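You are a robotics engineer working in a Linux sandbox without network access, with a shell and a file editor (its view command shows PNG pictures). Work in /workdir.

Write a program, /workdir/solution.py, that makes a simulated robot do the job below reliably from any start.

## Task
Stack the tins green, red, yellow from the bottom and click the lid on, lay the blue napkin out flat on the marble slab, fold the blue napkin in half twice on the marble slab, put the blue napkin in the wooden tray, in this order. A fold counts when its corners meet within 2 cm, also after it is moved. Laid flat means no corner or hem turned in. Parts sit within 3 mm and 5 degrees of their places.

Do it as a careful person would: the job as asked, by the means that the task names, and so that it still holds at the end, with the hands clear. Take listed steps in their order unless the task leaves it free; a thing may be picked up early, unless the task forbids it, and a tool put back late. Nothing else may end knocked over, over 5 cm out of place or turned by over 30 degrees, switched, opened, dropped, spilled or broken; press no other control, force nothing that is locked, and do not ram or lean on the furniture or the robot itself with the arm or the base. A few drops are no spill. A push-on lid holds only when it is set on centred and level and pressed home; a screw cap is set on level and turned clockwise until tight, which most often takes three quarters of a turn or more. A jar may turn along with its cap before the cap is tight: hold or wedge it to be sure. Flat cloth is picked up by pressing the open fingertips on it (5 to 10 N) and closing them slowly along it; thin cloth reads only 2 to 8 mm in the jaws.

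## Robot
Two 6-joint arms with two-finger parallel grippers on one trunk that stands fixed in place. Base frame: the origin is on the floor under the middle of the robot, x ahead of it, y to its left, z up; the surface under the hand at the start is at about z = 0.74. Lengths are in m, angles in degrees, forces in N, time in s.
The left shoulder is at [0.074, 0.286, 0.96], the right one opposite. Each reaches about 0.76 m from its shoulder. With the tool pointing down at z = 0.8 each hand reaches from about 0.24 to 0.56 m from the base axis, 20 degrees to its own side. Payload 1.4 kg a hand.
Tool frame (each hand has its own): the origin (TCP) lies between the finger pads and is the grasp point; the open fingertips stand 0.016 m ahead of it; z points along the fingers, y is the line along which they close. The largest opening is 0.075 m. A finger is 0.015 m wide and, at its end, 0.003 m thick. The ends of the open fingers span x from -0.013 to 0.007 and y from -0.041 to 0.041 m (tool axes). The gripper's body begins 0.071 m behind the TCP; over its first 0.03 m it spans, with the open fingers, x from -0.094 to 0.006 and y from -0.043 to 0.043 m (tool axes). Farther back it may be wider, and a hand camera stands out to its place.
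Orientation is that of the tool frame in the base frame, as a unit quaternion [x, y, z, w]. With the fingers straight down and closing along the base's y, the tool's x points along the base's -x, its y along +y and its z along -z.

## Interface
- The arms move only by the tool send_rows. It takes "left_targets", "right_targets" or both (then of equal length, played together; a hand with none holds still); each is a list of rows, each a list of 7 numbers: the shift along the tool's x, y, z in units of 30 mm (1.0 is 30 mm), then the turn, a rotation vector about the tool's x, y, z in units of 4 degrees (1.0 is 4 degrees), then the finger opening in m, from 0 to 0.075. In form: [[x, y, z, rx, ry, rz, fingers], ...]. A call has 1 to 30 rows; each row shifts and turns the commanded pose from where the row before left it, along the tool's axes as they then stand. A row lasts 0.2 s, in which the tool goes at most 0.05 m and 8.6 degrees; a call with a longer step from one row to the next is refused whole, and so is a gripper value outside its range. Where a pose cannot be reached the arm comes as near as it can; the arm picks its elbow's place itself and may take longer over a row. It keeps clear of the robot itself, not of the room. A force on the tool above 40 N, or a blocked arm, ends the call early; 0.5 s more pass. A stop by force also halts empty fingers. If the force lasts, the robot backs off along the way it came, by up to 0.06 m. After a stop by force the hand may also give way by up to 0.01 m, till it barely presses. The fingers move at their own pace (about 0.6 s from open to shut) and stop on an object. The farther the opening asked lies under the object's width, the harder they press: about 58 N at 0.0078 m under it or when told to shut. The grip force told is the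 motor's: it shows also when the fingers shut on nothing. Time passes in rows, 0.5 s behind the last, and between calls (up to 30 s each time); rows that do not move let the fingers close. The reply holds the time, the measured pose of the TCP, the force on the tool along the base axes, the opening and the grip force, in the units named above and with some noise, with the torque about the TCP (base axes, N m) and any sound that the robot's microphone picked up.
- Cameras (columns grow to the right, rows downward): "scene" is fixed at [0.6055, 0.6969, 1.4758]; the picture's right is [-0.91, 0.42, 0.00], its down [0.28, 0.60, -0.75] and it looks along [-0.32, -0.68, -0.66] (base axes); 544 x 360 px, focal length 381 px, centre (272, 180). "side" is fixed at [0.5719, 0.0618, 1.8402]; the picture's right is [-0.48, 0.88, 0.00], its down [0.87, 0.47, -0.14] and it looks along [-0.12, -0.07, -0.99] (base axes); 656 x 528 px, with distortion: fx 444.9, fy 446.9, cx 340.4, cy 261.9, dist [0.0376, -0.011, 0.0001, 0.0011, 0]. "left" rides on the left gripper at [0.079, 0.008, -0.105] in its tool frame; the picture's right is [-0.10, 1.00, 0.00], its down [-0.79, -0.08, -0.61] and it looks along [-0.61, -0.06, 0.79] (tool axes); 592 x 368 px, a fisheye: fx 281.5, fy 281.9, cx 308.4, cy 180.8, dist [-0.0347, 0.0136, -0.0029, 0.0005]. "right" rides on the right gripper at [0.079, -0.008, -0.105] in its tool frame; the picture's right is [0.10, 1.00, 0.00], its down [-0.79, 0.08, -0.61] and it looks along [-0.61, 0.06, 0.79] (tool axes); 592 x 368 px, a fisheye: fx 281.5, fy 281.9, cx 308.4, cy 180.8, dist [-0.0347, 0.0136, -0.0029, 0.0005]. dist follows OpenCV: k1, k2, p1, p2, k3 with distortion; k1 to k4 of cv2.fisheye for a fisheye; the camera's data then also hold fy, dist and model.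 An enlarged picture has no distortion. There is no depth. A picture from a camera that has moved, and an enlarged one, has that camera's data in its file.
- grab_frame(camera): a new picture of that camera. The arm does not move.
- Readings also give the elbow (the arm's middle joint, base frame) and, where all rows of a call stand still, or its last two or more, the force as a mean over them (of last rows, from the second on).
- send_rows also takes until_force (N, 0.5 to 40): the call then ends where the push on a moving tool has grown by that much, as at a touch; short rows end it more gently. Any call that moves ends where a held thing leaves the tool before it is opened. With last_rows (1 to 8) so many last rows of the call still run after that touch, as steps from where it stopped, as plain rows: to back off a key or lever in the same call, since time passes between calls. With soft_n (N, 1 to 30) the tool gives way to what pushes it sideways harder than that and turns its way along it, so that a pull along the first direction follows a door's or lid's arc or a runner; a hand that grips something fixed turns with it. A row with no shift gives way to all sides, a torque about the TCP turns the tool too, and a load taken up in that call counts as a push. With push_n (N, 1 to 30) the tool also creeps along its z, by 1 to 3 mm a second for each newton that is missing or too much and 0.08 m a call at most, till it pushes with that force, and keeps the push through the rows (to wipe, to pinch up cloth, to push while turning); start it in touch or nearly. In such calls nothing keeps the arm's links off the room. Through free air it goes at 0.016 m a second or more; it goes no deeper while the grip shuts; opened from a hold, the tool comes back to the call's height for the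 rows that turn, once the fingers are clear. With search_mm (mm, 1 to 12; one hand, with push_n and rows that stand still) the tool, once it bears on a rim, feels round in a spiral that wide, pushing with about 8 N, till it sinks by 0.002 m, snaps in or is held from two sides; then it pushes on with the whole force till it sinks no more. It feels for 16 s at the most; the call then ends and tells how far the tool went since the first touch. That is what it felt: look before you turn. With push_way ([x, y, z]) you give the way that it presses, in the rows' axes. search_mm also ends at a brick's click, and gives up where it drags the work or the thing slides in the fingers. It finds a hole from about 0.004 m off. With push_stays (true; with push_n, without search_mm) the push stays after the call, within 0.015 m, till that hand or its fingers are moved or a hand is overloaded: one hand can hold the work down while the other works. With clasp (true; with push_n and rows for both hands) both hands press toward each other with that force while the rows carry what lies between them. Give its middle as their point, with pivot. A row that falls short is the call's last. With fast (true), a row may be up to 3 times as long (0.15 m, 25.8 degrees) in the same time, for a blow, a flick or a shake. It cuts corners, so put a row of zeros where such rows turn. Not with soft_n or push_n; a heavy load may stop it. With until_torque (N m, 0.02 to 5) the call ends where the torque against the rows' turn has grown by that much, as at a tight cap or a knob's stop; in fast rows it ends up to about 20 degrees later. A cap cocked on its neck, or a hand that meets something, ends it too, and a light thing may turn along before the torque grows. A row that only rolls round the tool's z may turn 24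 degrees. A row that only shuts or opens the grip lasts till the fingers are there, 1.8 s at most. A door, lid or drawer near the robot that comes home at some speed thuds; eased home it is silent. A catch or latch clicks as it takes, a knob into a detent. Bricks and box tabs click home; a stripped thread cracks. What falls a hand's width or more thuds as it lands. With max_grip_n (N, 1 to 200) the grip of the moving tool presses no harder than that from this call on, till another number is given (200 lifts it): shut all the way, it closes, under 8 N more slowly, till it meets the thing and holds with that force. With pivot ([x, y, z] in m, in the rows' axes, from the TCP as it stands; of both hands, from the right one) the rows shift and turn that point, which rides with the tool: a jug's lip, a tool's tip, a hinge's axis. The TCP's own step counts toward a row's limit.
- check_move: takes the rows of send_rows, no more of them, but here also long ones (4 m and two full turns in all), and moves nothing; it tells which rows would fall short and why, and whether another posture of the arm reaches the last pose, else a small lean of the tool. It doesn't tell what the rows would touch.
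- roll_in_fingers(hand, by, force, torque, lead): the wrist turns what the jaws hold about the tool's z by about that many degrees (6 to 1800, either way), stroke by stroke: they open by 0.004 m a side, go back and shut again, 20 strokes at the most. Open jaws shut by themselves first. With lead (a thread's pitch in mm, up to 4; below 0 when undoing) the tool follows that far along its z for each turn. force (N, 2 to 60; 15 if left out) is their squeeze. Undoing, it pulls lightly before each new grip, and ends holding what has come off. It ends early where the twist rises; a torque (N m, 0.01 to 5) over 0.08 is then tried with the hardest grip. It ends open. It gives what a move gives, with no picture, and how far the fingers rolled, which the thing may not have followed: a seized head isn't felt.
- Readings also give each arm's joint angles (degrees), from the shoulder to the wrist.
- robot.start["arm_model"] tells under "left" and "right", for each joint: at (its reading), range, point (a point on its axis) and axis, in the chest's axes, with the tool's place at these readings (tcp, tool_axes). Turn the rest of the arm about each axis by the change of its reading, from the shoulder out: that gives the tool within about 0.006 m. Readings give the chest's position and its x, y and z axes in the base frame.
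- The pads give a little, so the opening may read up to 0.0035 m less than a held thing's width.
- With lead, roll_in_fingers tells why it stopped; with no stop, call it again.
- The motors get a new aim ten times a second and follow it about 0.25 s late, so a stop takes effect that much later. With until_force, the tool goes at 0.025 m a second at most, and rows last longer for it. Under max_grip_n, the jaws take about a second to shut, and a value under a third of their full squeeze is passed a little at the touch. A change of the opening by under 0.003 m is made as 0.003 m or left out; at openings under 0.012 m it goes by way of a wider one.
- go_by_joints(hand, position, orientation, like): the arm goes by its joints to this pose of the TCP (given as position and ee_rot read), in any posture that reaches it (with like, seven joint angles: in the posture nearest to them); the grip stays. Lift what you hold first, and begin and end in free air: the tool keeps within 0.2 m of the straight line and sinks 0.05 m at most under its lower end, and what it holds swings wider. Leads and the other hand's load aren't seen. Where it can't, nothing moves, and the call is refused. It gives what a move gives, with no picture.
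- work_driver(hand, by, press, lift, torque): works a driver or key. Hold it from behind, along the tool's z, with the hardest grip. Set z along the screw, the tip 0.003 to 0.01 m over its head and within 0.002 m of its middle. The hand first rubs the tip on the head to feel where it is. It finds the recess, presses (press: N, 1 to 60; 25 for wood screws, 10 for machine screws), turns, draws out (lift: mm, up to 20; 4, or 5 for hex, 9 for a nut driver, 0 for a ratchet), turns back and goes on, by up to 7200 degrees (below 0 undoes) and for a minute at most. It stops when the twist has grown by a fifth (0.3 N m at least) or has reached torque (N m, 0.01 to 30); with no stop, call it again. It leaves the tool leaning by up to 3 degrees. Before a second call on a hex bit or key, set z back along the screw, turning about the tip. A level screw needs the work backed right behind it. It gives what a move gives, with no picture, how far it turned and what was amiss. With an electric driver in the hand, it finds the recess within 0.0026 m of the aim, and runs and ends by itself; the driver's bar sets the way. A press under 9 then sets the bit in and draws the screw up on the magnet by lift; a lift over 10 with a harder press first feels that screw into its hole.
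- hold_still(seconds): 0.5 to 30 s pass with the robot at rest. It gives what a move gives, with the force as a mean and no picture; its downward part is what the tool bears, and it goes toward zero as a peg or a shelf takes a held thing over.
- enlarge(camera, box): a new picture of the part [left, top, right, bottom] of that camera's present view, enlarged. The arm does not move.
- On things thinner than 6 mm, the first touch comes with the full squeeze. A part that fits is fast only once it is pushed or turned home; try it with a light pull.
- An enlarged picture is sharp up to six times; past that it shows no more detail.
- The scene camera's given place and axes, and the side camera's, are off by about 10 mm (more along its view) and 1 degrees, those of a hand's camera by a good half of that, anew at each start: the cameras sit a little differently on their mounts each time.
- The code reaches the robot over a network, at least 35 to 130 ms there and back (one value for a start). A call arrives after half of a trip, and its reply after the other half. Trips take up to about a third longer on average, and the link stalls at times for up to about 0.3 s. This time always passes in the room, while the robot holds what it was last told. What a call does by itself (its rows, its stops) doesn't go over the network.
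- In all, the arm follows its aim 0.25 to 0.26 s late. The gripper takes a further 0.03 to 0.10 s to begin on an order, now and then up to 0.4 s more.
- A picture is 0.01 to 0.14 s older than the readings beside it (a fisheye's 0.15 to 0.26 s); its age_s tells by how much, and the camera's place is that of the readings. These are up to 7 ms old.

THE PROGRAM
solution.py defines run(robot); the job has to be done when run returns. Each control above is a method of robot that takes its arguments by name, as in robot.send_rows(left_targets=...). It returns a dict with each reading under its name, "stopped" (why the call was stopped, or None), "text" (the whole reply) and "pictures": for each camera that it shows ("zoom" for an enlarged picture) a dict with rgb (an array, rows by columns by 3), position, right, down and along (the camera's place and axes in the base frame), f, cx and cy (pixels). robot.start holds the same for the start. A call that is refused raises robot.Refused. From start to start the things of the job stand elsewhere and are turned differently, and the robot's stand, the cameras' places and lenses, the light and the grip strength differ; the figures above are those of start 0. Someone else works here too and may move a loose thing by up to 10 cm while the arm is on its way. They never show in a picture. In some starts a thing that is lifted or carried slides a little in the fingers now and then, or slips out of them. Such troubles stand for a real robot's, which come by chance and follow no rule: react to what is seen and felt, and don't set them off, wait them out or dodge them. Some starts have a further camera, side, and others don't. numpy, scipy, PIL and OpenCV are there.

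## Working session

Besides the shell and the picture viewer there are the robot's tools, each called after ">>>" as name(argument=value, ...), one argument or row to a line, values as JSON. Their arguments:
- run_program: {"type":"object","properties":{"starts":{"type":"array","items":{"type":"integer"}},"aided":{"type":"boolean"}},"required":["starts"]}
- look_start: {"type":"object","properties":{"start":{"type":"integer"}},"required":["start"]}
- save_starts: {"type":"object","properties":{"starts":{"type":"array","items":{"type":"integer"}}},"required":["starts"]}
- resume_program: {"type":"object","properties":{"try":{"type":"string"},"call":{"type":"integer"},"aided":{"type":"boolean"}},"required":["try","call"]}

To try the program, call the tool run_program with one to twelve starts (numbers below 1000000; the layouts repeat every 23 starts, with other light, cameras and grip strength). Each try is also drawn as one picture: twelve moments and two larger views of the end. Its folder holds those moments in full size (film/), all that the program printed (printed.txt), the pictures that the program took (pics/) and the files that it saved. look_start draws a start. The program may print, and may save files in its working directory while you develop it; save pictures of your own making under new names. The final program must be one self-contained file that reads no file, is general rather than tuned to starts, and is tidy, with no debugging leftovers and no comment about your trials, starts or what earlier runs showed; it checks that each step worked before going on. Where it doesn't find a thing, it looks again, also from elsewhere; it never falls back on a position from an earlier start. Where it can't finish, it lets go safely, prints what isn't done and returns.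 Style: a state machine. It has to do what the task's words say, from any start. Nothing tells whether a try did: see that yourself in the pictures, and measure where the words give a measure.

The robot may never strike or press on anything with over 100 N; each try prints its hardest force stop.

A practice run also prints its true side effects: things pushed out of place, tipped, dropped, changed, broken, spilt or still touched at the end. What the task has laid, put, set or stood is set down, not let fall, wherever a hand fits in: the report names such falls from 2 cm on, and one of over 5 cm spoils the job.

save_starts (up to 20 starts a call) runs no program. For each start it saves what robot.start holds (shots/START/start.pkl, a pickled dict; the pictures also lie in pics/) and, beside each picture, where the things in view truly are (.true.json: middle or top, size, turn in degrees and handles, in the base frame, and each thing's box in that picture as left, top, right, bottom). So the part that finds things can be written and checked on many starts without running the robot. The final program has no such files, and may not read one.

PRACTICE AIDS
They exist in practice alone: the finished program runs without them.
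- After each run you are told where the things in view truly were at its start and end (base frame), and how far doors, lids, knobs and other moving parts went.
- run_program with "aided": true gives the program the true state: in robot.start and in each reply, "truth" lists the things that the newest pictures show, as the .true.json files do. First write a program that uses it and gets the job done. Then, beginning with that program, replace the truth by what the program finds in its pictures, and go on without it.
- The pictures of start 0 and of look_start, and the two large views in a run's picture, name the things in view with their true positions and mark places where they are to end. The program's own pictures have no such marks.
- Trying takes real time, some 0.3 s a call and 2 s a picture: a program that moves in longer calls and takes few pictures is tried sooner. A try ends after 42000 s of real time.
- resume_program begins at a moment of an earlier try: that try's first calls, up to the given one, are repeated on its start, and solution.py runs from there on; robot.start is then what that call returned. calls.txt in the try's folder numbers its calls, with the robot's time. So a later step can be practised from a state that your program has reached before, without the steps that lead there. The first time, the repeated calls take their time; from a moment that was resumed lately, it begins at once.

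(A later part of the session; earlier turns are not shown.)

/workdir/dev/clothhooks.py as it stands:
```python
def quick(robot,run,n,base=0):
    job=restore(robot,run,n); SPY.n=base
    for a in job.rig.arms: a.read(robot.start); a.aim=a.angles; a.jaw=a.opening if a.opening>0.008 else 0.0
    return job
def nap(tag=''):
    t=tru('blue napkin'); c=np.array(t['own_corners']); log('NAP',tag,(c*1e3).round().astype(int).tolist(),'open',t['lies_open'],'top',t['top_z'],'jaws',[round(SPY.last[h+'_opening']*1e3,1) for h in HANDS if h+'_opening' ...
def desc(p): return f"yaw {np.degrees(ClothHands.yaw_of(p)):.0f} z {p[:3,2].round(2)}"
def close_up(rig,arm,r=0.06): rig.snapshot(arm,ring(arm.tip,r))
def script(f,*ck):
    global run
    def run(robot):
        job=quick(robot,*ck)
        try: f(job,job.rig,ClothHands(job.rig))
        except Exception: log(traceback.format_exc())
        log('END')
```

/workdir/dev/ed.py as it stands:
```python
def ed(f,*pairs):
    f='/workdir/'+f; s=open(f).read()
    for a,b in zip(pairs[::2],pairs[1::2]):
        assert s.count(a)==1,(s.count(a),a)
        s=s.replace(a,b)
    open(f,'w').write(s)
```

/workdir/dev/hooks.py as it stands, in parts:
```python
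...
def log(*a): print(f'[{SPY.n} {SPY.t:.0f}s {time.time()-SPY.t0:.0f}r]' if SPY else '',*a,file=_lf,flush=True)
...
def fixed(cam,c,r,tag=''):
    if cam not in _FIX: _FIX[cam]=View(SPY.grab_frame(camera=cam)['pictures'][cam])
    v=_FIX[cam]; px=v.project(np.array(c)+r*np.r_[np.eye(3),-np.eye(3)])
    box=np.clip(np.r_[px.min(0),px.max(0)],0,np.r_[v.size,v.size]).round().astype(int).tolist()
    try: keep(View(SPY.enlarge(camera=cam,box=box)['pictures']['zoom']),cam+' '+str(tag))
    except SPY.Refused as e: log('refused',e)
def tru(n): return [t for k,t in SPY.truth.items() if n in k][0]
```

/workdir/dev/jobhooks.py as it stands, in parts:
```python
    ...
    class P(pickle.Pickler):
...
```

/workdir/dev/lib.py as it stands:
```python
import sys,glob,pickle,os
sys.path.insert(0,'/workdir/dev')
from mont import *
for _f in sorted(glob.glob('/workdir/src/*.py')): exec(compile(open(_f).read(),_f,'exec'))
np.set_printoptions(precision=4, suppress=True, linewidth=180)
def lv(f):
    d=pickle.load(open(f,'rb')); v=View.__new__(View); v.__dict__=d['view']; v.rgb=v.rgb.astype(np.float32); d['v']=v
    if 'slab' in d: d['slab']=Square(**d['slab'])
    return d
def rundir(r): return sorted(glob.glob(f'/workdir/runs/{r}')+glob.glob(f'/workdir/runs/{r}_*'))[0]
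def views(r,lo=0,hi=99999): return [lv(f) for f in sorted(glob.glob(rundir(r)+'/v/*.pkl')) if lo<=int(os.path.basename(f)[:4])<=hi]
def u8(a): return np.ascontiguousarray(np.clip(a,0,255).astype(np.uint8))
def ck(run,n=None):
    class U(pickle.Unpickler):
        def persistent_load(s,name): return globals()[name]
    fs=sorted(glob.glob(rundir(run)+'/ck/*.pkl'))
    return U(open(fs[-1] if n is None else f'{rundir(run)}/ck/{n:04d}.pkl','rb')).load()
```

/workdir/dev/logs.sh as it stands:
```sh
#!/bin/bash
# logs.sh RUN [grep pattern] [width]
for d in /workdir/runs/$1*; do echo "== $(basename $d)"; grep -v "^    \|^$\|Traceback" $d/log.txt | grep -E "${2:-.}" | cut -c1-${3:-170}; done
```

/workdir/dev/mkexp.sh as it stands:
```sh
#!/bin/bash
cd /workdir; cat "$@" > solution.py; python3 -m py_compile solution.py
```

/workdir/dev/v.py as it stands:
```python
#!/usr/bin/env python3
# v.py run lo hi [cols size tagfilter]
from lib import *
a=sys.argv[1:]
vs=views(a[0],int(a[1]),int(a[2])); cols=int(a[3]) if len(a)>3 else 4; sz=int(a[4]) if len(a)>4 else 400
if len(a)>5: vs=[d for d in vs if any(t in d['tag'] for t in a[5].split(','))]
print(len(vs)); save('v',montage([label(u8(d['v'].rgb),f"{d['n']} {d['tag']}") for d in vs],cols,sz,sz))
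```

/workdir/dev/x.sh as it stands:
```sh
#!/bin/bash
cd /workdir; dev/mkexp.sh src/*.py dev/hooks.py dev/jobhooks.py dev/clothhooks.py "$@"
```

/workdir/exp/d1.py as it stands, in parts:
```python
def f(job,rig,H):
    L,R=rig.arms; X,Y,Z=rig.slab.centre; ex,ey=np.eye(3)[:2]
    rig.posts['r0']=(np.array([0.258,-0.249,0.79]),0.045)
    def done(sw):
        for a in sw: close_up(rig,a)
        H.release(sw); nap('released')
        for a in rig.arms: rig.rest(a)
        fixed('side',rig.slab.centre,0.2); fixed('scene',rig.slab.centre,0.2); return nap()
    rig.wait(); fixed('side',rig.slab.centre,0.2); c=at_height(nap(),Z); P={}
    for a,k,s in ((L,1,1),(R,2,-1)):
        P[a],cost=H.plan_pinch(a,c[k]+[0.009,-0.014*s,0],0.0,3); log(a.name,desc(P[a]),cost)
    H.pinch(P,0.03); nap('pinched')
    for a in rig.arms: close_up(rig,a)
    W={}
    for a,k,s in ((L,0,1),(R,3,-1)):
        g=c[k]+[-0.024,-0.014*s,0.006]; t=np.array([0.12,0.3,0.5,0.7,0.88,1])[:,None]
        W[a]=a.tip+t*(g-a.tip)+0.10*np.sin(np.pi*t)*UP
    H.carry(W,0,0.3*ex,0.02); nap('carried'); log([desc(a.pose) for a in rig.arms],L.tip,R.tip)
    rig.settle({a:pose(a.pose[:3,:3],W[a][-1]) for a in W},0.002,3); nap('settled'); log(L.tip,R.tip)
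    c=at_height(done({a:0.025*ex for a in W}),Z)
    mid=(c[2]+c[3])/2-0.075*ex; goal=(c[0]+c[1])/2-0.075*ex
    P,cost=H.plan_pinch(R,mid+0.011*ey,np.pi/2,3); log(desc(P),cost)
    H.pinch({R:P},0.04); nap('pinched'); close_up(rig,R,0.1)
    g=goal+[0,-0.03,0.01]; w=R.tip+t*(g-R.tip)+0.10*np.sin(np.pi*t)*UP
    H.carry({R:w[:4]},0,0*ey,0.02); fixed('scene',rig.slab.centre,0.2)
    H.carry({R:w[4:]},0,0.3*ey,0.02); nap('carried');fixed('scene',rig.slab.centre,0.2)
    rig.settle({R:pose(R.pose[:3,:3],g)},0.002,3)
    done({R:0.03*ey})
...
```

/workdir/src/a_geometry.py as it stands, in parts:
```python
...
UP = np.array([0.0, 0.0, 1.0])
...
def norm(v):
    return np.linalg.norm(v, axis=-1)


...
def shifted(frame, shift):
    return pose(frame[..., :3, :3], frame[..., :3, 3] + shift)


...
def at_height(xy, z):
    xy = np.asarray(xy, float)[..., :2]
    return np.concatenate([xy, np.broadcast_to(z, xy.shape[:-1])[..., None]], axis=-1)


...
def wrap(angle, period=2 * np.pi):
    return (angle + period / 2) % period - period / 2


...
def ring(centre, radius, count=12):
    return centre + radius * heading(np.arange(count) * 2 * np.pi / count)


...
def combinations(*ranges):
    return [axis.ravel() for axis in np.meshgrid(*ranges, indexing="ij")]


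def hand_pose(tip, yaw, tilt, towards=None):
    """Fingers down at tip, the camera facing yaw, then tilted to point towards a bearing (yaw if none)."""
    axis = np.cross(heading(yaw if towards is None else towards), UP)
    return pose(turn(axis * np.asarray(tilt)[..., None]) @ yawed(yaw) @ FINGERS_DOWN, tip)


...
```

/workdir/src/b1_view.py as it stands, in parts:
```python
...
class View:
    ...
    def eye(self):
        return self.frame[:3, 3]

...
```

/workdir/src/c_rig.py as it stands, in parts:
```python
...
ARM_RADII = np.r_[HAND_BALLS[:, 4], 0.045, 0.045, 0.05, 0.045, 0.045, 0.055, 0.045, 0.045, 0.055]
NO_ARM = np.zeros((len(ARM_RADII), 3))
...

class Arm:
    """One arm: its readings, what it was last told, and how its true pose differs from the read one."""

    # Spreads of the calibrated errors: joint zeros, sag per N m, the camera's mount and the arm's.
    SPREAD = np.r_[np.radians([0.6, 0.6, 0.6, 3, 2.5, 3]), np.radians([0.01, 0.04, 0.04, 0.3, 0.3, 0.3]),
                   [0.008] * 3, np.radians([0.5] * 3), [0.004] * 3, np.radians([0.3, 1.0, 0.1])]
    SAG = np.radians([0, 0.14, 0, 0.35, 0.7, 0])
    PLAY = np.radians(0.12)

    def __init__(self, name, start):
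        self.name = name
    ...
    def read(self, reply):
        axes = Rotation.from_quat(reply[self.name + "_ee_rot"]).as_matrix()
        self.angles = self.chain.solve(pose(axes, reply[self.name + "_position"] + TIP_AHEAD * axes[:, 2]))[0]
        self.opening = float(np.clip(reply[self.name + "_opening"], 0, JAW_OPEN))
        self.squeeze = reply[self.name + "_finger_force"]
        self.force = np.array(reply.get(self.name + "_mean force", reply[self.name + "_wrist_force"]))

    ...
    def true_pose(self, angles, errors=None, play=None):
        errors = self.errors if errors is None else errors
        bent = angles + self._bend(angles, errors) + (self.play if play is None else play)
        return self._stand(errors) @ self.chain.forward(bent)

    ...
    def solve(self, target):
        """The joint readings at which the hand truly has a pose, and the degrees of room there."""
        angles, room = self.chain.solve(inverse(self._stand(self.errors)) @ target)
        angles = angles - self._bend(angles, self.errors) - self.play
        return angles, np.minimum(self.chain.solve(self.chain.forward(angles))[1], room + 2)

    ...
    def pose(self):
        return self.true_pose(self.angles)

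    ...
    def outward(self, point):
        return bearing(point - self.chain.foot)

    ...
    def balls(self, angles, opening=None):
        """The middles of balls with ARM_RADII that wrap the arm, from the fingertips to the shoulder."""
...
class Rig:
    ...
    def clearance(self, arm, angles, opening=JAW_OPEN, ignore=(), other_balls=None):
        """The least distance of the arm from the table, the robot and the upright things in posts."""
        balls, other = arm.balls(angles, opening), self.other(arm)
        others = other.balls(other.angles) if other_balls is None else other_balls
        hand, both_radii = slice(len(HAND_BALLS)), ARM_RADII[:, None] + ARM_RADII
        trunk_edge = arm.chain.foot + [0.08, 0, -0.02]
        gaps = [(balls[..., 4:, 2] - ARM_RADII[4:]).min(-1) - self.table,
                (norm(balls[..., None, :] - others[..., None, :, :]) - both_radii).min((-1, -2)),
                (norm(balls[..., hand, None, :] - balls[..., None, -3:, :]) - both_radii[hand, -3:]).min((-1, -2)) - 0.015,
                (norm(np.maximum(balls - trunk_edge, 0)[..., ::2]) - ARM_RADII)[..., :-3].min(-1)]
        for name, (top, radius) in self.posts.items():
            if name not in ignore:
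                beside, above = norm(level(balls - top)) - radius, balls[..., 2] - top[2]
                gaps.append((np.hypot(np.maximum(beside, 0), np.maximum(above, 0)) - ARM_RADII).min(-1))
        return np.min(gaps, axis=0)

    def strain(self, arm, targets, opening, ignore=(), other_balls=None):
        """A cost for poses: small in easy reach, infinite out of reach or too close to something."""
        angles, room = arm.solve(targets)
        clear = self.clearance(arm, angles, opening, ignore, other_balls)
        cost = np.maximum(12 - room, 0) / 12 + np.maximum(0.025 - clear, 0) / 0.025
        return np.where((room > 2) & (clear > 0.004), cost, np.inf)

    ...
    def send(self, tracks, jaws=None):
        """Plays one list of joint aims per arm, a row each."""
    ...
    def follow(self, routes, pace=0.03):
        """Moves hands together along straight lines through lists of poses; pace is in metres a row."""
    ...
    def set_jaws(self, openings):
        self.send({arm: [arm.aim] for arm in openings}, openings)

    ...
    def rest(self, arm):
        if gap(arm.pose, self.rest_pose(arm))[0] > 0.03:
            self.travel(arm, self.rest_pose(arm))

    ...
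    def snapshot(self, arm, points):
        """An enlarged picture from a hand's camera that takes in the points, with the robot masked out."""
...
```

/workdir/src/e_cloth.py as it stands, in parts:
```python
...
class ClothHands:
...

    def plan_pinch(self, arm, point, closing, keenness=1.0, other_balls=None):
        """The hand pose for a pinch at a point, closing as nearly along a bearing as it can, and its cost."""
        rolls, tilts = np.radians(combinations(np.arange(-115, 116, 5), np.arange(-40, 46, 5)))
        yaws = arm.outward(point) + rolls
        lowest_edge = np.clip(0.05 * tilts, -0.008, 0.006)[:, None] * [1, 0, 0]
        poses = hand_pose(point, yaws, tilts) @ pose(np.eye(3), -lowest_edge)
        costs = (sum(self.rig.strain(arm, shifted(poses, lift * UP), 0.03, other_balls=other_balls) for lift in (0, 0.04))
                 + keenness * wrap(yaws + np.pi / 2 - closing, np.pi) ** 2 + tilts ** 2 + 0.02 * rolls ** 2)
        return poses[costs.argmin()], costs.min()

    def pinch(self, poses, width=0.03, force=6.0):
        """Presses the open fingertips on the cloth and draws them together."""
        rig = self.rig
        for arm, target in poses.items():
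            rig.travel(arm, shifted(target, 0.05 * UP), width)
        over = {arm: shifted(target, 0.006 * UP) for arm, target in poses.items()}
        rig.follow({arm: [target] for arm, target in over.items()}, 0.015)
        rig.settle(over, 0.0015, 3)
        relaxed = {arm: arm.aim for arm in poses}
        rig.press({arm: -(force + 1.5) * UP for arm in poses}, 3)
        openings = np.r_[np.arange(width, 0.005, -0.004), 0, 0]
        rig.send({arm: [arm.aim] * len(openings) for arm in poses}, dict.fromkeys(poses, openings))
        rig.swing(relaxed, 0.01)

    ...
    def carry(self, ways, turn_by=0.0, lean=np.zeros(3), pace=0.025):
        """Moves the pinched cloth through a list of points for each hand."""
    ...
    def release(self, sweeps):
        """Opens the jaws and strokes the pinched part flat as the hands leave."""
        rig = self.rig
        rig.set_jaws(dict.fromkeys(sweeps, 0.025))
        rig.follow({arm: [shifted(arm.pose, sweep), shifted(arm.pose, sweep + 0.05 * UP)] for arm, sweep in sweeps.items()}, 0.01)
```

```bash
cd /workdir && python3 - <<'E'
import sys; sys.path.insert(0,'dev')
from ed import ed
s=open('src/e_cloth.py').read()
a=s.index('    def plan_pinch'); b=s.index('    def pinch')
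s=s[:a]+'''    def pinch_options(self, arm, point, closing, keenness):
        """The cheapest hand poses for a pinch at a point, closing nearly along a bearing, and their costs."""
        rolls, tilts = np.radians(combinations(np.arange(-115, 116, 5), np.arange(-40, 46, 5)))
        yaws = arm.outward(point) + rolls
        lowest_edge = np.clip(0.05 * tilts, -0.008, 0.006)[:, None] * [1, 0, 0]
        poses = hand_pose(point, yaws, tilts) @ pose(np.eye(3), -lowest_edge)
        costs = (sum(self.rig.strain(arm, shifted(poses, lift * UP), 0.03, other_balls=NO_ARM) for lift in (0, 0.04))
                 + keenness * wrap(yaws + np.pi / 2 - closing, np.pi) ** 2 + tilts ** 2 + 0.02 * rolls ** 2)
        cheapest = np.argsort(costs)[:60]
        return poses[cheapest], costs[cheapest]

    def plan_pinches(self, bites, keenness=3.0):
        """Hand poses for a point and a closing bearing for each hand, and their cost."""
        poses, costs = zip(*(self.pinch_options(arm, *bite, keenness) for arm, bite in bites.items()))
        total = costs[0]
        if len(bites) == 2:
            first, second = (arm.balls(arm.solve(options)[0], 0.03) for arm, options in zip(bites, poses))
            apart = arms_apart(first[:, None], second)
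            total = costs[0][:, None] + costs[1] + np.where(apart > 0.01, np.maximum(1 - apart / 0.04, 0), np.inf)
        picks = np.unravel_index(total.argmin(), total.shape)
        return {arm: options[pick] for arm, options, pick in zip(bites, poses, picks)}, total.min()

'''+s[b:]
open('src/e_cloth.py','w').write(s)
ed('src/c_rig.py','''

class Arm:''','''

def arms_apart(balls, others):
    return (norm(balls[..., None, :] - others[..., None, :, :]) - ARM_RADII[:, None] - ARM_RADII).min((-1, -2))


class Arm:''','''                (norm(balls[..., None, :] - others[..., None, :, :]) - both_radii).min((-1, -2)),''','''                arms_apart(balls, others),''')
ed('exp/d1.py','''    for a,k,s in ((L,1,1),(R,2,-1)):
        P[a],cost=H.plan_pinch(a,c[k]+[0.009,-0.014*s,0],0.0,3); log(a.name,desc(P[a]),cost)
''','''    P,cost=H.plan_pinches({a:(c[k]+[0.009,-0.014*s,0],0.0) for a,k,s in ((L,1,1),(R,2,-1))}); log([desc(p) for p in P.values()],cost)
''','''H.plan_pinch(R,mid+0.011*ey,np.pi/2,3); log(desc(P),cost)
    H.pinch({R:P},0.04)''','''H.plan_pinches({R:(mid+0.011*ey,np.pi/2)})
    H.pinch(P,0.04)''')
ed('dev/v.py','vs=views','os.system("rm -f /workdir/view/v.png"); vs=views')
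E
dev/x.sh exp/d1.py
```

```text
(no output)
```

>>> resume_program(
  try="017_start1",
  call=84,
  aided=true,
)

```text
start 1: the program ran to its end; ended at 174 s after 35 calls; force stops 0; side effects: lunch napkin is still touched; picture: runs/019_start1/film.png
truly, at the start (base frame, m): green tiffin tin middle [0.3, 0.24, 0.763], turned -172.0 degrees; red tiffin tin middle [0.258, -0.249, 0.763], turned -91.0 degrees; yellow tiffin tin middle [0.304, 0.374, 0.763], turned -49.0 degrees; tiffin lid middle [0.275, -0.375, 0.754], turned -51.0 degrees; blue napkin middle [0.548, -0.281, 0.763], its own corners [[0.548, -0.266, 0.741], [0.613, -0.341, 0.743], [0.574, -0.261, 0.79], [0.461, -0.209, 0.741]], 17% lying open; marble slab top [0.41, -0.01, 0.75], turned -90.0 degrees; lunch tray top [0.501, 0.319, 0.745], turned -91.0 degrees; wooden tray middle [0.501, 0.319, 0.751], turned -91.0 degrees
truly, at the end (base frame, m): green tiffin tin middle [0.3, 0.24, 0.763], turned -172.0 degrees; red tiffin tin middle [0.258, -0.249, 0.763], turned -91.0 degrees; yellow tiffin tin middle [0.304, 0.374, 0.763], turned -49.0 degrees; tiffin lid middle [0.275, -0.375, 0.754], turned -51.0 degrees; blue napkin middle [0.49, -0.014, 0.753], its own corners [[0.568, 0.137, 0.753], [0.546, 0.126, 0.773], [0.551, -0.17, 0.751], [0.544, -0.177, 0.751]], 48% lying open; marble slab top [0.41, -0.01, 0.75], turned -90.0 degrees; lunch tray top [0.501, 0.319, 0.745], turned -91.0 degrees; wooden tray middle [0.501, 0.319, 0.751], turned -91.0 degrees
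```

```bash
cd /workdir && dev/logs.sh 019 . 260; python3 dev/v.py 019 88 999 4 400
```

```text
== 019_start1
06:13:20
[87 122s 2r] NAP  [[558, 150, 754], [251, 142, 751], [267, -161, 765], [563, -162, 751]] open 0.96 top 0.765 jaws []
[87 122s 2r] ['yaw -81 z [-0.06  0.34 -0.94]', 'yaw 85 z [ 0.03  0.34 -0.94]'] 0.5795858354157182
[97 141s 24r] NAP pinched [[555, 147, 754], [259, 136, 751], [271, -154, 768], [552, -168, 751]] open 0.94 top 0.772 jaws [1.4, 1.7]
[102 149s 49r] NAP carried [[568, 145, 753], [535, 135, 756], [531, -160, 767], [557, -168, 751]] open 0.5 top 0.775 jaws [1.4, 1.7]
[102 149s 49r] ['yaw -81 z [ 0.4   0.13 -0.91]', 'yaw 85 z [ 0.24  0.34 -0.91]'] [0.5333 0.136  0.7606] [ 0.5365 -0.1493  0.7564]
[103 150s 52r] NAP settled [[570, 145, 753], [534, 135, 752], [533, -160, 765], [559, -168, 751]] open 0.49 top 0.776 jaws [1.4, 1.7]
[103 150s 52r] [0.5331 0.1363 0.7557] [ 0.5383 -0.1487  0.7549]
[109 156s 68r] NAP released [[569, 145, 753], [546, 134, 773], [556, -156, 752], [558, -167, 751]] open 0.49 top 0.773 jaws [25.4, 24.7]
[114 163s 73r] NAP  [[569, 145, 753], [546, 134, 773], [556, -156, 752], [558, -167, 751]] open 0.49 top 0.773 jaws []
[119 174s 88r]   REPLY send_rows stopped in row 9 (right hand): the held thing left the tool; the commanded pose is now the measured one ['stopped in row 9 (right hand): the held thing left the tool; the commanded pose is now the measured one'] [-38.4, -11.7, 
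  File "solution.py", line 1459, in run
  File "solution.py", line 1483, in f
  File "solution.py", line 1279, in pinch
  File "solution.py", line 720, in send
<run_path>.Setback: the arm was stopped: stopped in row 9 (right hand): the held thing left the tool; the commanded pose is now the measured one
[119 174s 88r] END
6
```

View /workdir/view/v.png

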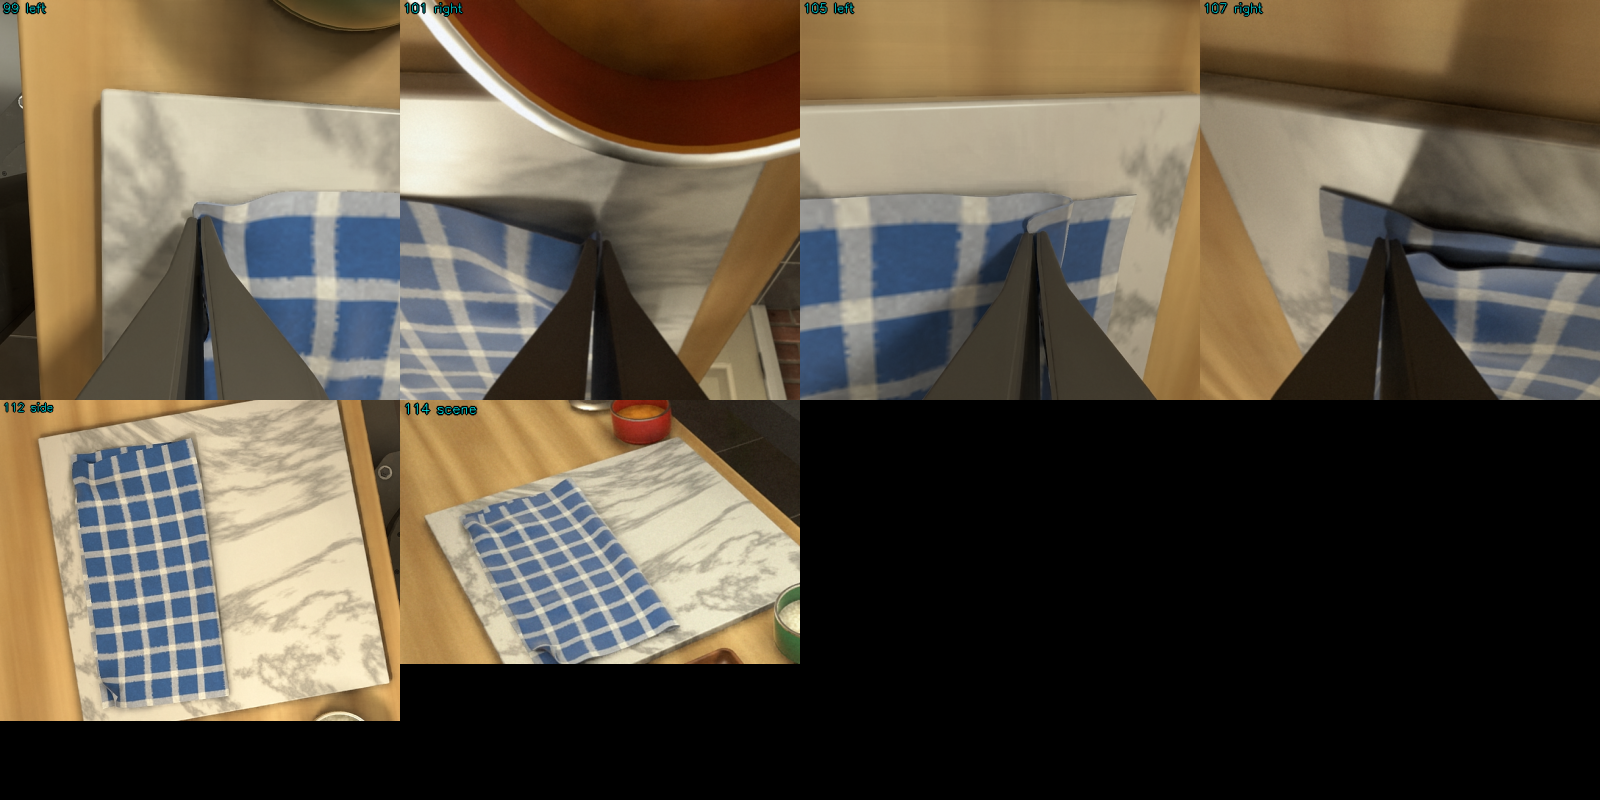

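```bash
cd /workdir && cp exp/d1.py exp/d2.py && cat > exp/d1.py <<'E'
def f(job,rig,H):
    L,R=rig.arms; X,Y,Z=rig.slab.centre; ex,ey=np.eye(3)[:2]
    def s(t): close_up(rig,L,0.045); log(t,L.tip,tru('napkin')['own_corners'][:2])
    for o in (0.008,0.025):
        rig.set_jaws({L:o,R:o}); s(o)
    for d in (0.012*ex,0.012*ex,0.012*ex,0.012*ex,0.015*ex,0.03*UP):
        rig.follow({a:[shifted(a.true_pose(a.aim),d)] for a in rig.arms},0.02); s(d)
script(f,'015_start1',409,103)
E
dev/x.sh exp/d1.py
```

```text
(no output)
```

>>> resume_program(
  try="019_start1",
  call=103,
  aided=true,
)

```text
start 1: the program ran to its end; ended at 172 s after 24 calls; force stops 0; side effects: none; picture: runs/020_start1/film.png
truly, at the start (base frame, m): green tiffin tin middle [0.3, 0.24, 0.763], turned -172.0 degrees; red tiffin tin middle [0.258, -0.249, 0.763], turned -91.0 degrees; yellow tiffin tin middle [0.304, 0.374, 0.763], turned -49.0 degrees; tiffin lid middle [0.275, -0.375, 0.754], turned -51.0 degrees; blue napkin middle [0.548, -0.281, 0.763], its own corners [[0.548, -0.266, 0.741], [0.613, -0.341, 0.743], [0.574, -0.261, 0.79], [0.461, -0.209, 0.741]], 17% lying open; marble slab top [0.41, -0.01, 0.75], turned -90.0 degrees; lunch tray top [0.501, 0.319, 0.745], turned -91.0 degrees; wooden tray middle [0.501, 0.319, 0.751], turned -91.0 degrees
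truly, at the end (base frame, m): green tiffin tin middle [0.3, 0.24, 0.763], turned -172.0 degrees; red tiffin tin middle [0.258, -0.249, 0.763], turned -91.0 degrees; yellow tiffin tin middle [0.304, 0.374, 0.763], turned -49.0 degrees; tiffin lid middle [0.275, -0.375, 0.754], turned -51.0 degrees; blue napkin middle [0.519, 0.004, 0.752], its own corners [[0.628, 0.134, 0.741], [0.605, 0.127, 0.765], [0.554, -0.16, 0.753], [0.549, -0.171, 0.751]], 50% lying open; marble slab top [0.41, -0.01, 0.75], turned -90.0 degrees; lunch tray top [0.501, 0.319, 0.745], turned -91.0 degrees; wooden tray middle [0.501, 0.319, 0.751], turned -91.0 degrees
```

```bash
cd /workdir && dev/logs.sh 020 . 260; python3 dev/v.py 020 88 999 4 300
```

```text
== 020_start1
06:16:15
[106 152s 7r] 0.008 [0.5357 0.1357 0.7568] [[0.572, 0.144, 0.753], [0.539, 0.133, 0.752]]
[109 159s 25r] 0.025 [0.5391 0.1359 0.759 ] [[0.568, 0.144, 0.754], [0.536, 0.132, 0.753]]
[112 161s 31r] [0.012 0.    0.   ] [0.5489 0.1362 0.7592] [[0.578, 0.142, 0.753], [0.545, 0.132, 0.753]]
[115 163s 38r] [0.012 0.    0.   ] [0.5612 0.1362 0.7591] [[0.591, 0.141, 0.753], [0.558, 0.131, 0.753]]
[118 165s 43r] [0.012 0.    0.   ] [0.5724 0.1353 0.7591] [[0.603, 0.138, 0.753], [0.57, 0.13, 0.753]]
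[121 167s 49r] [0.012 0.    0.   ] [0.5834 0.1369 0.7595] [[0.615, 0.137, 0.753], [0.581, 0.131, 0.752]]
[124 169s 55r] [0.015 0.    0.   ] [0.598  0.1363 0.7594] [[0.629, 0.135, 0.744], [0.599, 0.126, 0.766]]
[127 171s 59r] [0.   0.   0.03] [0.5949 0.1385 0.7772] [[0.628, 0.134, 0.741], [0.605, 0.127, 0.765]]
[127 171s 59r] END
8
```

View /workdir/view/v.png

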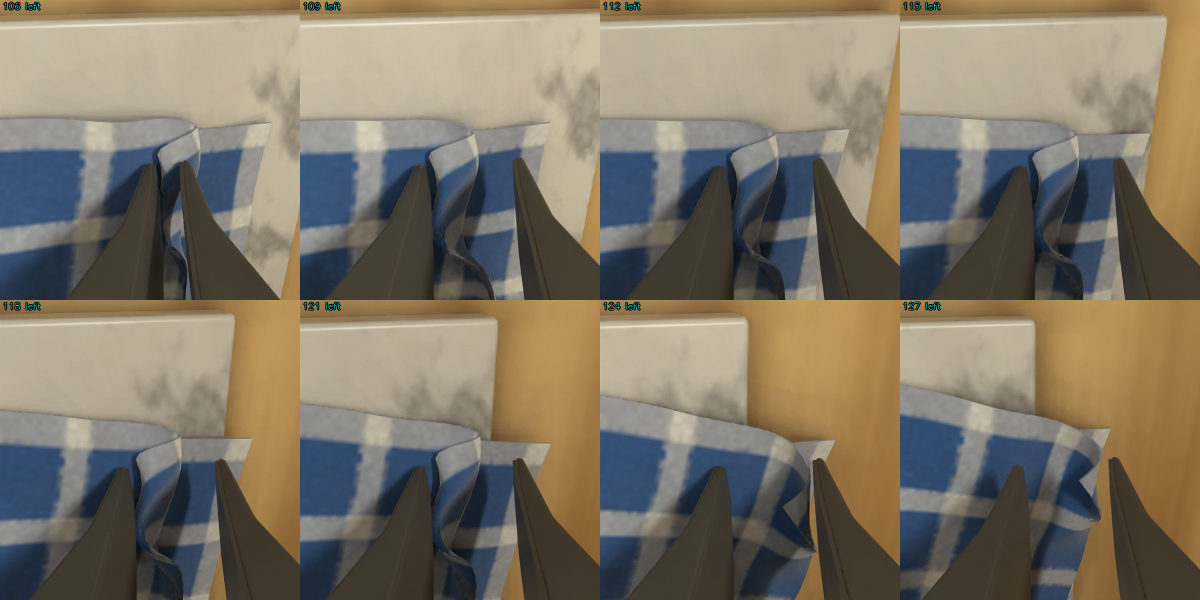

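```bash
cd /workdir && python3 - <<'E'
import sys; sys.path.insert(0,'dev')
from ed import ed
ed('src/e_cloth.py','''        rig.send({arm: [arm.aim] * len(openings) for arm in poses}, dict.fromkeys(poses, openings))
''','''        with contextlib.suppress(Setback):
            rig.send({arm: [arm.aim] * len(openings) for arm in poses}, dict.fromkeys(poses, openings))
        rig.set_jaws(dict.fromkeys(poses, 0.0))
''','0.005, -0.004), 0, 0]','0.005, -0.004), 0]')
E
cat > exp/d1.py <<'E'
def f(job,rig,H):
    L,R=rig.arms; X,Y,Z=rig.slab.centre; ex,ey=np.eye(3)[:2]
    rig.posts={'mast':rig.posts['mast'],'r0':(np.array([0.258,-0.249,0.79]),0.045),'g0':(np.array([0.3,0.24,0.79]),0.045)}
    fixed('side',rig.slab.centre,0.2)
    for name,dx,dy,cl,w,lean in [('T3',0.010,0.009,90,0.03,0.7),('T4',0.012,0.012,45,0.036,0.7),('T5',0.012,0.012,135,0.036,0.7),('T1',0.009,0.014,0,0.03,0.8),('T1s',0.001,0.012,0,0.03,0.8),('T2',0.02,0.014,0,0.05,0.8)]:
        c=at_height(nap(name),Z); far=sorted(np.argsort(c[:,0])[2:],key=lambda k:-c[k,1])
        P,cost=H.plan_pinches({a:(c[k]+[-dx,-dy*s,0],np.radians(cl*s)) for a,k,s in ((L,far[0],1),(R,far[1],-1))},10); log([desc(p) for p in P.values()],cost)
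        H.pinch(P,w); nap('pinched')
        def way(pts,lean=0*ex,half=0.155-dy-(0.016 if cl>30 else 0.004)): H.carry({a:[[x,Y+s*half,Z+z] for x,z in pts] for a,s in ((L,1),(R,-1))},0,lean,0.03)
        way([(X+0.14,0.1),(X+0.2,0.34)])
        way([(X+0.14,0.27),(X,0.14),(X-0.13,0.014),(X-0.145,0.008)],lean*ex); nap('laid'); log([desc(a.pose) for a in rig.arms])
        for a in rig.arms: close_up(rig,a,0.05)
        H.release({a:-0.025*ex+0.015*UP for a in rig.arms}); nap('released')
        for a in rig.arms: rig.snapshot(a,ring(a.tip+0.025*ex-0.07*UP,0.05))
script(f,'015_start1',409,84)
E
dev/x.sh exp/d1.py
```

```text
(no output)
```

>>> resume_program(
  try="017_start1",
  call=84,
  aided=true,
)

```text
start 1: the program ran to its end; ended at 240 s after 70 calls; force stops 0; side effects: none; picture: runs/021_start1/film.png
truly, at the start (base frame, m): green tiffin tin middle [0.3, 0.24, 0.763], turned -172.0 degrees; red tiffin tin middle [0.258, -0.249, 0.763], turned -91.0 degrees; yellow tiffin tin middle [0.304, 0.374, 0.763], turned -49.0 degrees; tiffin lid middle [0.275, -0.375, 0.754], turned -51.0 degrees; blue napkin middle [0.548, -0.281, 0.763], its own corners [[0.548, -0.266, 0.741], [0.613, -0.341, 0.743], [0.574, -0.261, 0.79], [0.461, -0.209, 0.741]], 17% lying open; marble slab top [0.41, -0.01, 0.75], turned -90.0 degrees; lunch tray top [0.501, 0.319, 0.745], turned -91.0 degrees; wooden tray middle [0.501, 0.319, 0.751], turned -91.0 degrees
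truly, at the end (base frame, m): green tiffin tin middle [0.3, 0.24, 0.763], turned -172.0 degrees; red tiffin tin middle [0.258, -0.249, 0.763], turned -91.0 degrees; yellow tiffin tin middle [0.304, 0.374, 0.763], turned -49.0 degrees; tiffin lid middle [0.275, -0.375, 0.754], turned -51.0 degrees; blue napkin middle [0.43, 0.077, 0.758], its own corners [[0.238, 0.115, 0.755], [0.504, 0.091, 0.763], [0.467, 0.092, 0.752], [0.491, 0.079, 0.766]], 30% lying open; marble slab top [0.41, -0.01, 0.75], turned -90.0 degrees; lunch tray top [0.501, 0.319, 0.745], turned -91.0 degrees; wooden tray middle [0.501, 0.319, 0.751], turned -91.0 degrees
```

```bash
cd /workdir && dev/logs.sh 021 . 160; python3 dev/v.py 021 88 999 8 200
```

```text
== 021_start1
06:18:18
[86 121s 1r] NAP T3 [[558, 150, 754], [251, 142, 751], [267, -161, 765], [563, -162, 751]] open 0.96 top 0.765 jaws []
[86 121s 1r] ['yaw 2 z [ 0.26  0.01 -0.97]', 'yaw 2 z [ 0.17  0.   -0.98]'] 0.12226132438482762
[96 139s 29r] NAP pinched [[549, 132, 766], [251, 143, 751], [268, -161, 765], [554, -150, 751]] open 0.94 top 0.766 jaws [1.7, 1.4]
[98 150s 54r] NAP laid [[266, 119, 773], [514, 145, 751], [508, -168, 751], [262, -139, 757]] open 0.82 top 0.775 jaws [1.7, 1.4]
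[98 150s 54r] ['yaw 2 z [-0. -0. -1.]', 'yaw 0 z [-0.01  0.   -1.  ]']
[104 155s 67r] NAP released [[264, 125, 770], [514, 144, 751], [508, -168, 751], [267, -150, 753]] open 0.84 top 0.77 jaws [24.7, 25.4]
[108 158s 69r] NAP T4 [[264, 125, 770], [514, 144, 751], [508, -168, 751], [267, -150, 753]] open 0.84 top 0.77 jaws []
[108 158s 69r] ['yaw -46 z [ 0.  0. -1.]', 'yaw 43 z [ 0.  0. -1.]'] 0.018662673448125597
[118 173s 100r] NAP pinched [[278, 126, 770], [503, 125, 750], [490, -151, 752], [279, -157, 753]] open 0.8 top 0.77 jaws [1.9, 1.9]
[120 183s 127r] NAP laid [[517, 153, 769], [270, 125, 755], [264, -141, 758], [502, -112, 758]] open 0.84 top 0.772 jaws [1.9, 1.9]
[120 183s 127r] ['yaw -45 z [ 0.13 -0.11 -0.99]', 'yaw 44 z [ 0.14  0.1  -0.99]']
[126 189s 139r] NAP released [[517, 151, 769], [267, 129, 766], [265, -157, 753], [502, -111, 758]] open 0.87 top 0.775 jaws [25.0, 24.7]
[130 191s 142r] NAP T5 [[517, 151, 769], [267, 129, 766], [265, -157, 753], [502, -111, 758]] open 0.87 top 0.775 jaws []
[130 191s 142r] ['yaw 45 z [ 0.  0. -1.]', 'yaw -45 z [ 0.  0. -1.]'] 0.055638202851698584
[140 213s 189r] NAP pinched [[506, 139, 763], [275, 127, 769], [280, -163, 754], [510, -103, 758]] open 0.83 top 0.774 jaws [1.9, 0.0]
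[142 224s 225r] NAP laid [[270, 118, 773], [504, 91, 763], [466, 92, 752], [491, 79, 766]] open 0.29 top 0.786 jaws [1.9, 0.0]
[142 224s 225r] ['yaw 46 z [ 0.17  0.19 -0.97]', 'yaw -46 z [ 0.13  0.1  -0.99]']
[148 230s 243r] NAP released [[238, 115, 755], [504, 91, 763], [467, 92, 752], [491, 79, 766]] open 0.3 top 0.786 jaws [25.0, 25.0]
[152 233s 245r] NAP T1 [[238, 115, 755], [504, 91, 763], [467, 92, 752], [491, 79, 766]] open 0.3 top 0.786 jaws []
[152 233s 246r] ['yaw -92 z [ 0.  0. -1.]', 'yaw 88 z [ 0.02  0.5  -0.87]'] inf
[154 240s 250r]   REPLY send_rows None ['right hand out of reach, approached as far as the arm can: row 9 (row 9: the arm would meet the other arm; short by 0.0
  File "solution.py", line 1461, in run
  File "solution.py", line 1471, in f
  File "solution.py", line 1272, in pinch
  File "solution.py", line 764, in travel
  File "solution.py", line 730, in swing
  File "solution.py", line 720, in send
<run_path>.Setback: the arm was stopped: out of reach
[154 240s 250r] END
12
```

View /workdir/view/v.png

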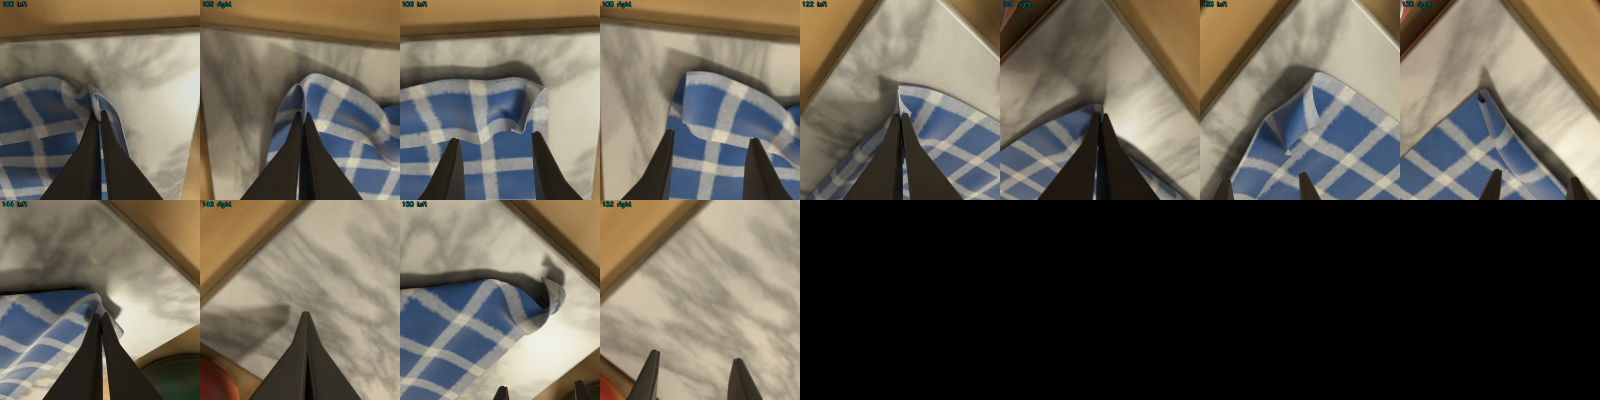

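```bash
cd /workdir && cp exp/d1.py exp/d3.py && cat > exp/d1.py <<'E'
def f(job,rig,H):
    L,R=rig.arms; X,Y,Z=rig.slab.centre; ex,ey=np.eye(3)[:2]
    rig.posts['r0']=(np.array([0.258,-0.249,0.79]),0.045)
    def sc(): fixed('scene',rig.slab.centre+0.03*UP,0.2)
    def done(sw):
        for a in sw: close_up(rig,a,0.1)
        H.release(sw); nap('released')
        for a in rig.arms: rig.rest(a)
        fixed('side',rig.slab.centre,0.2); sc(); return at_height(nap(),Z)
    fixed('side',rig.slab.centre,0.2); c=at_height(nap(),Z); c[2,0]=0.254
    P,cost=H.plan_pinches({L:((c[0]+c[1])/2-0.025*ey,0.0),R:((c[2]+c[3])/2+0.025*ey,0.0)}); log([desc(p) for p in P.values()],cost)
    H.pinch(P,0.04); nap('pinched')
    T={a:a.tip for a in P}
    def way(d,pts,pace=0.02): H.carry({a:[at_height(T[a]+d*u,Z+z) for u,z in pts] for a in T},0,0*ex,pace)
    way(ex,[(0.03,0.16)]); nap('hung'); sc(); close_up(rig,R,0.1)
    way(ex,[(-0.02,0.115),(-0.15,0.012),(-0.16,0.006)]); nap('laid')
    c=done({a:0.01*UP for a in T})
    m=c.mean(0)-0.075*ex
    P,cost=H.plan_pinches({R:(m,np.pi/2)}); log([desc(p) for p in P.values()],cost)
    H.pinch(P,0.05,9); nap('pinched'); close_up(rig,R,0.1)
    T={a:a.tip for a in P}
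    way(ey,[(0.06,0.16)]); nap('hung'); sc(); close_up(rig,R,0.1)
    way(ey,[(0.01,0.11),(-0.12,0.012),(-0.13,0.008)]); nap('laid')
    c=done({a:0.01*UP for a in T})
script(f,'015_start1',409,84)
E
dev/x.sh exp/d1.py
```

```text
(no output)
```

>>> resume_program(
  try="017_start1",
  call=84,
  aided=true,
)

```text
start 1: the program ran to its end; ended at 192 s after 49 calls; force stops 0; side effects: none; picture: runs/022_start1/film.png
truly, at the start (base frame, m): green tiffin tin middle [0.3, 0.24, 0.763], turned -172.0 degrees; red tiffin tin middle [0.258, -0.249, 0.763], turned -91.0 degrees; yellow tiffin tin middle [0.304, 0.374, 0.763], turned -49.0 degrees; tiffin lid middle [0.275, -0.375, 0.754], turned -51.0 degrees; blue napkin middle [0.548, -0.281, 0.763], its own corners [[0.548, -0.266, 0.741], [0.613, -0.341, 0.743], [0.574, -0.261, 0.79], [0.461, -0.209, 0.741]], 17% lying open; marble slab top [0.41, -0.01, 0.75], turned -90.0 degrees; lunch tray top [0.501, 0.319, 0.745], turned -91.0 degrees; wooden tray middle [0.501, 0.319, 0.751], turned -91.0 degrees
truly, at the end (base frame, m): green tiffin tin middle [0.3, 0.24, 0.763], turned -172.0 degrees; red tiffin tin middle [0.258, -0.249, 0.763], turned -91.0 degrees; yellow tiffin tin middle [0.304, 0.374, 0.763], turned -49.0 degrees; tiffin lid middle [0.275, -0.375, 0.754], turned -51.0 degrees; blue napkin middle [0.31, -0.06, 0.763], its own corners [[0.376, 0.004, 0.765], [0.293, 0.089, 0.752], [0.327, -0.142, 0.751], [0.385, -0.018, 0.751]], 26% lying open; marble slab top [0.41, -0.01, 0.75], turned -90.0 degrees; lunch tray top [0.501, 0.319, 0.745], turned -91.0 degrees; wooden tray middle [0.501, 0.319, 0.751], turned -91.0 degrees
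```

```bash
cd /workdir && dev/logs.sh 022 . 160; python3 dev/v.py 022 88 999 4 400
```

```text
== 022_start1
06:23:15
[86 121s 1r] NAP  [[558, 150, 754], [251, 142, 751], [267, -161, 765], [563, -162, 751]] open 0.96 top 0.765 jaws []
[86 121s 1r] ['yaw -87 z [ 0.   -0.09 -1.  ]', 'yaw 90 z [-0.    0.09 -1.  ]'] 0.06883378098298745
[95 139s 29r] NAP pinched [[546, 150, 754], [263, 144, 751], [277, -160, 766], [545, -164, 751]] open 0.88 top 0.767 jaws [1.7, 1.7]
[96 142s 39r] NAP hung [[450, 148, 767], [424, 140, 764], [416, -163, 774], [437, -162, 768]] open 0.09 top 0.922 jaws [1.7, 1.7]
[101 148s 58r] NAP laid [[382, 147, 752], [375, 143, 751], [367, -167, 751], [376, -167, 751]] open 0.45 top 0.78 jaws [1.7, 1.7]
[107 153s 74r] NAP released [[386, 148, 752], [378, 144, 751], [369, -164, 751], [379, -164, 751]] open 0.49 top 0.777 jaws [24.7, 24.7]
[112 163s 80r] NAP  [[386, 148, 752], [378, 144, 751], [369, -164, 751], [379, -164, 751]] open 0.49 top 0.777 jaws []
[112 163s 80r] ['yaw 0 z [ 0.  0. -1.]'] 0.01524786781267543
[119 175s 112r] NAP pinched [[384, 131, 752], [376, 131, 751], [368, -148, 751], [378, -148, 751]] open 0.43 top 0.78 jaws [74.9, 6.2]
[122 180s 124r] NAP hung [[377, 70, 762], [377, 130, 752], [310, -87, 751], [395, 20, 782]] open 0.22 top 0.922 jaws [74.9, 6.2]
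[126 185s 138r] NAP laid [[378, -2, 774], [292, 88, 753], [327, -143, 751], [384, -19, 753]] open 0.24 top 0.801 jaws [74.9, 6.2]
[130 189s 147r] NAP released [[376, 4, 765], [293, 89, 752], [327, -142, 751], [385, -18, 751]] open 0.26 top 0.802 jaws [74.9, 25.2]
[133 192s 150r] NAP  [[376, 4, 765], [293, 89, 752], [327, -142, 751], [385, -18, 751]] open 0.26 top 0.802 jaws []
[133 192s 150r] END
12
```

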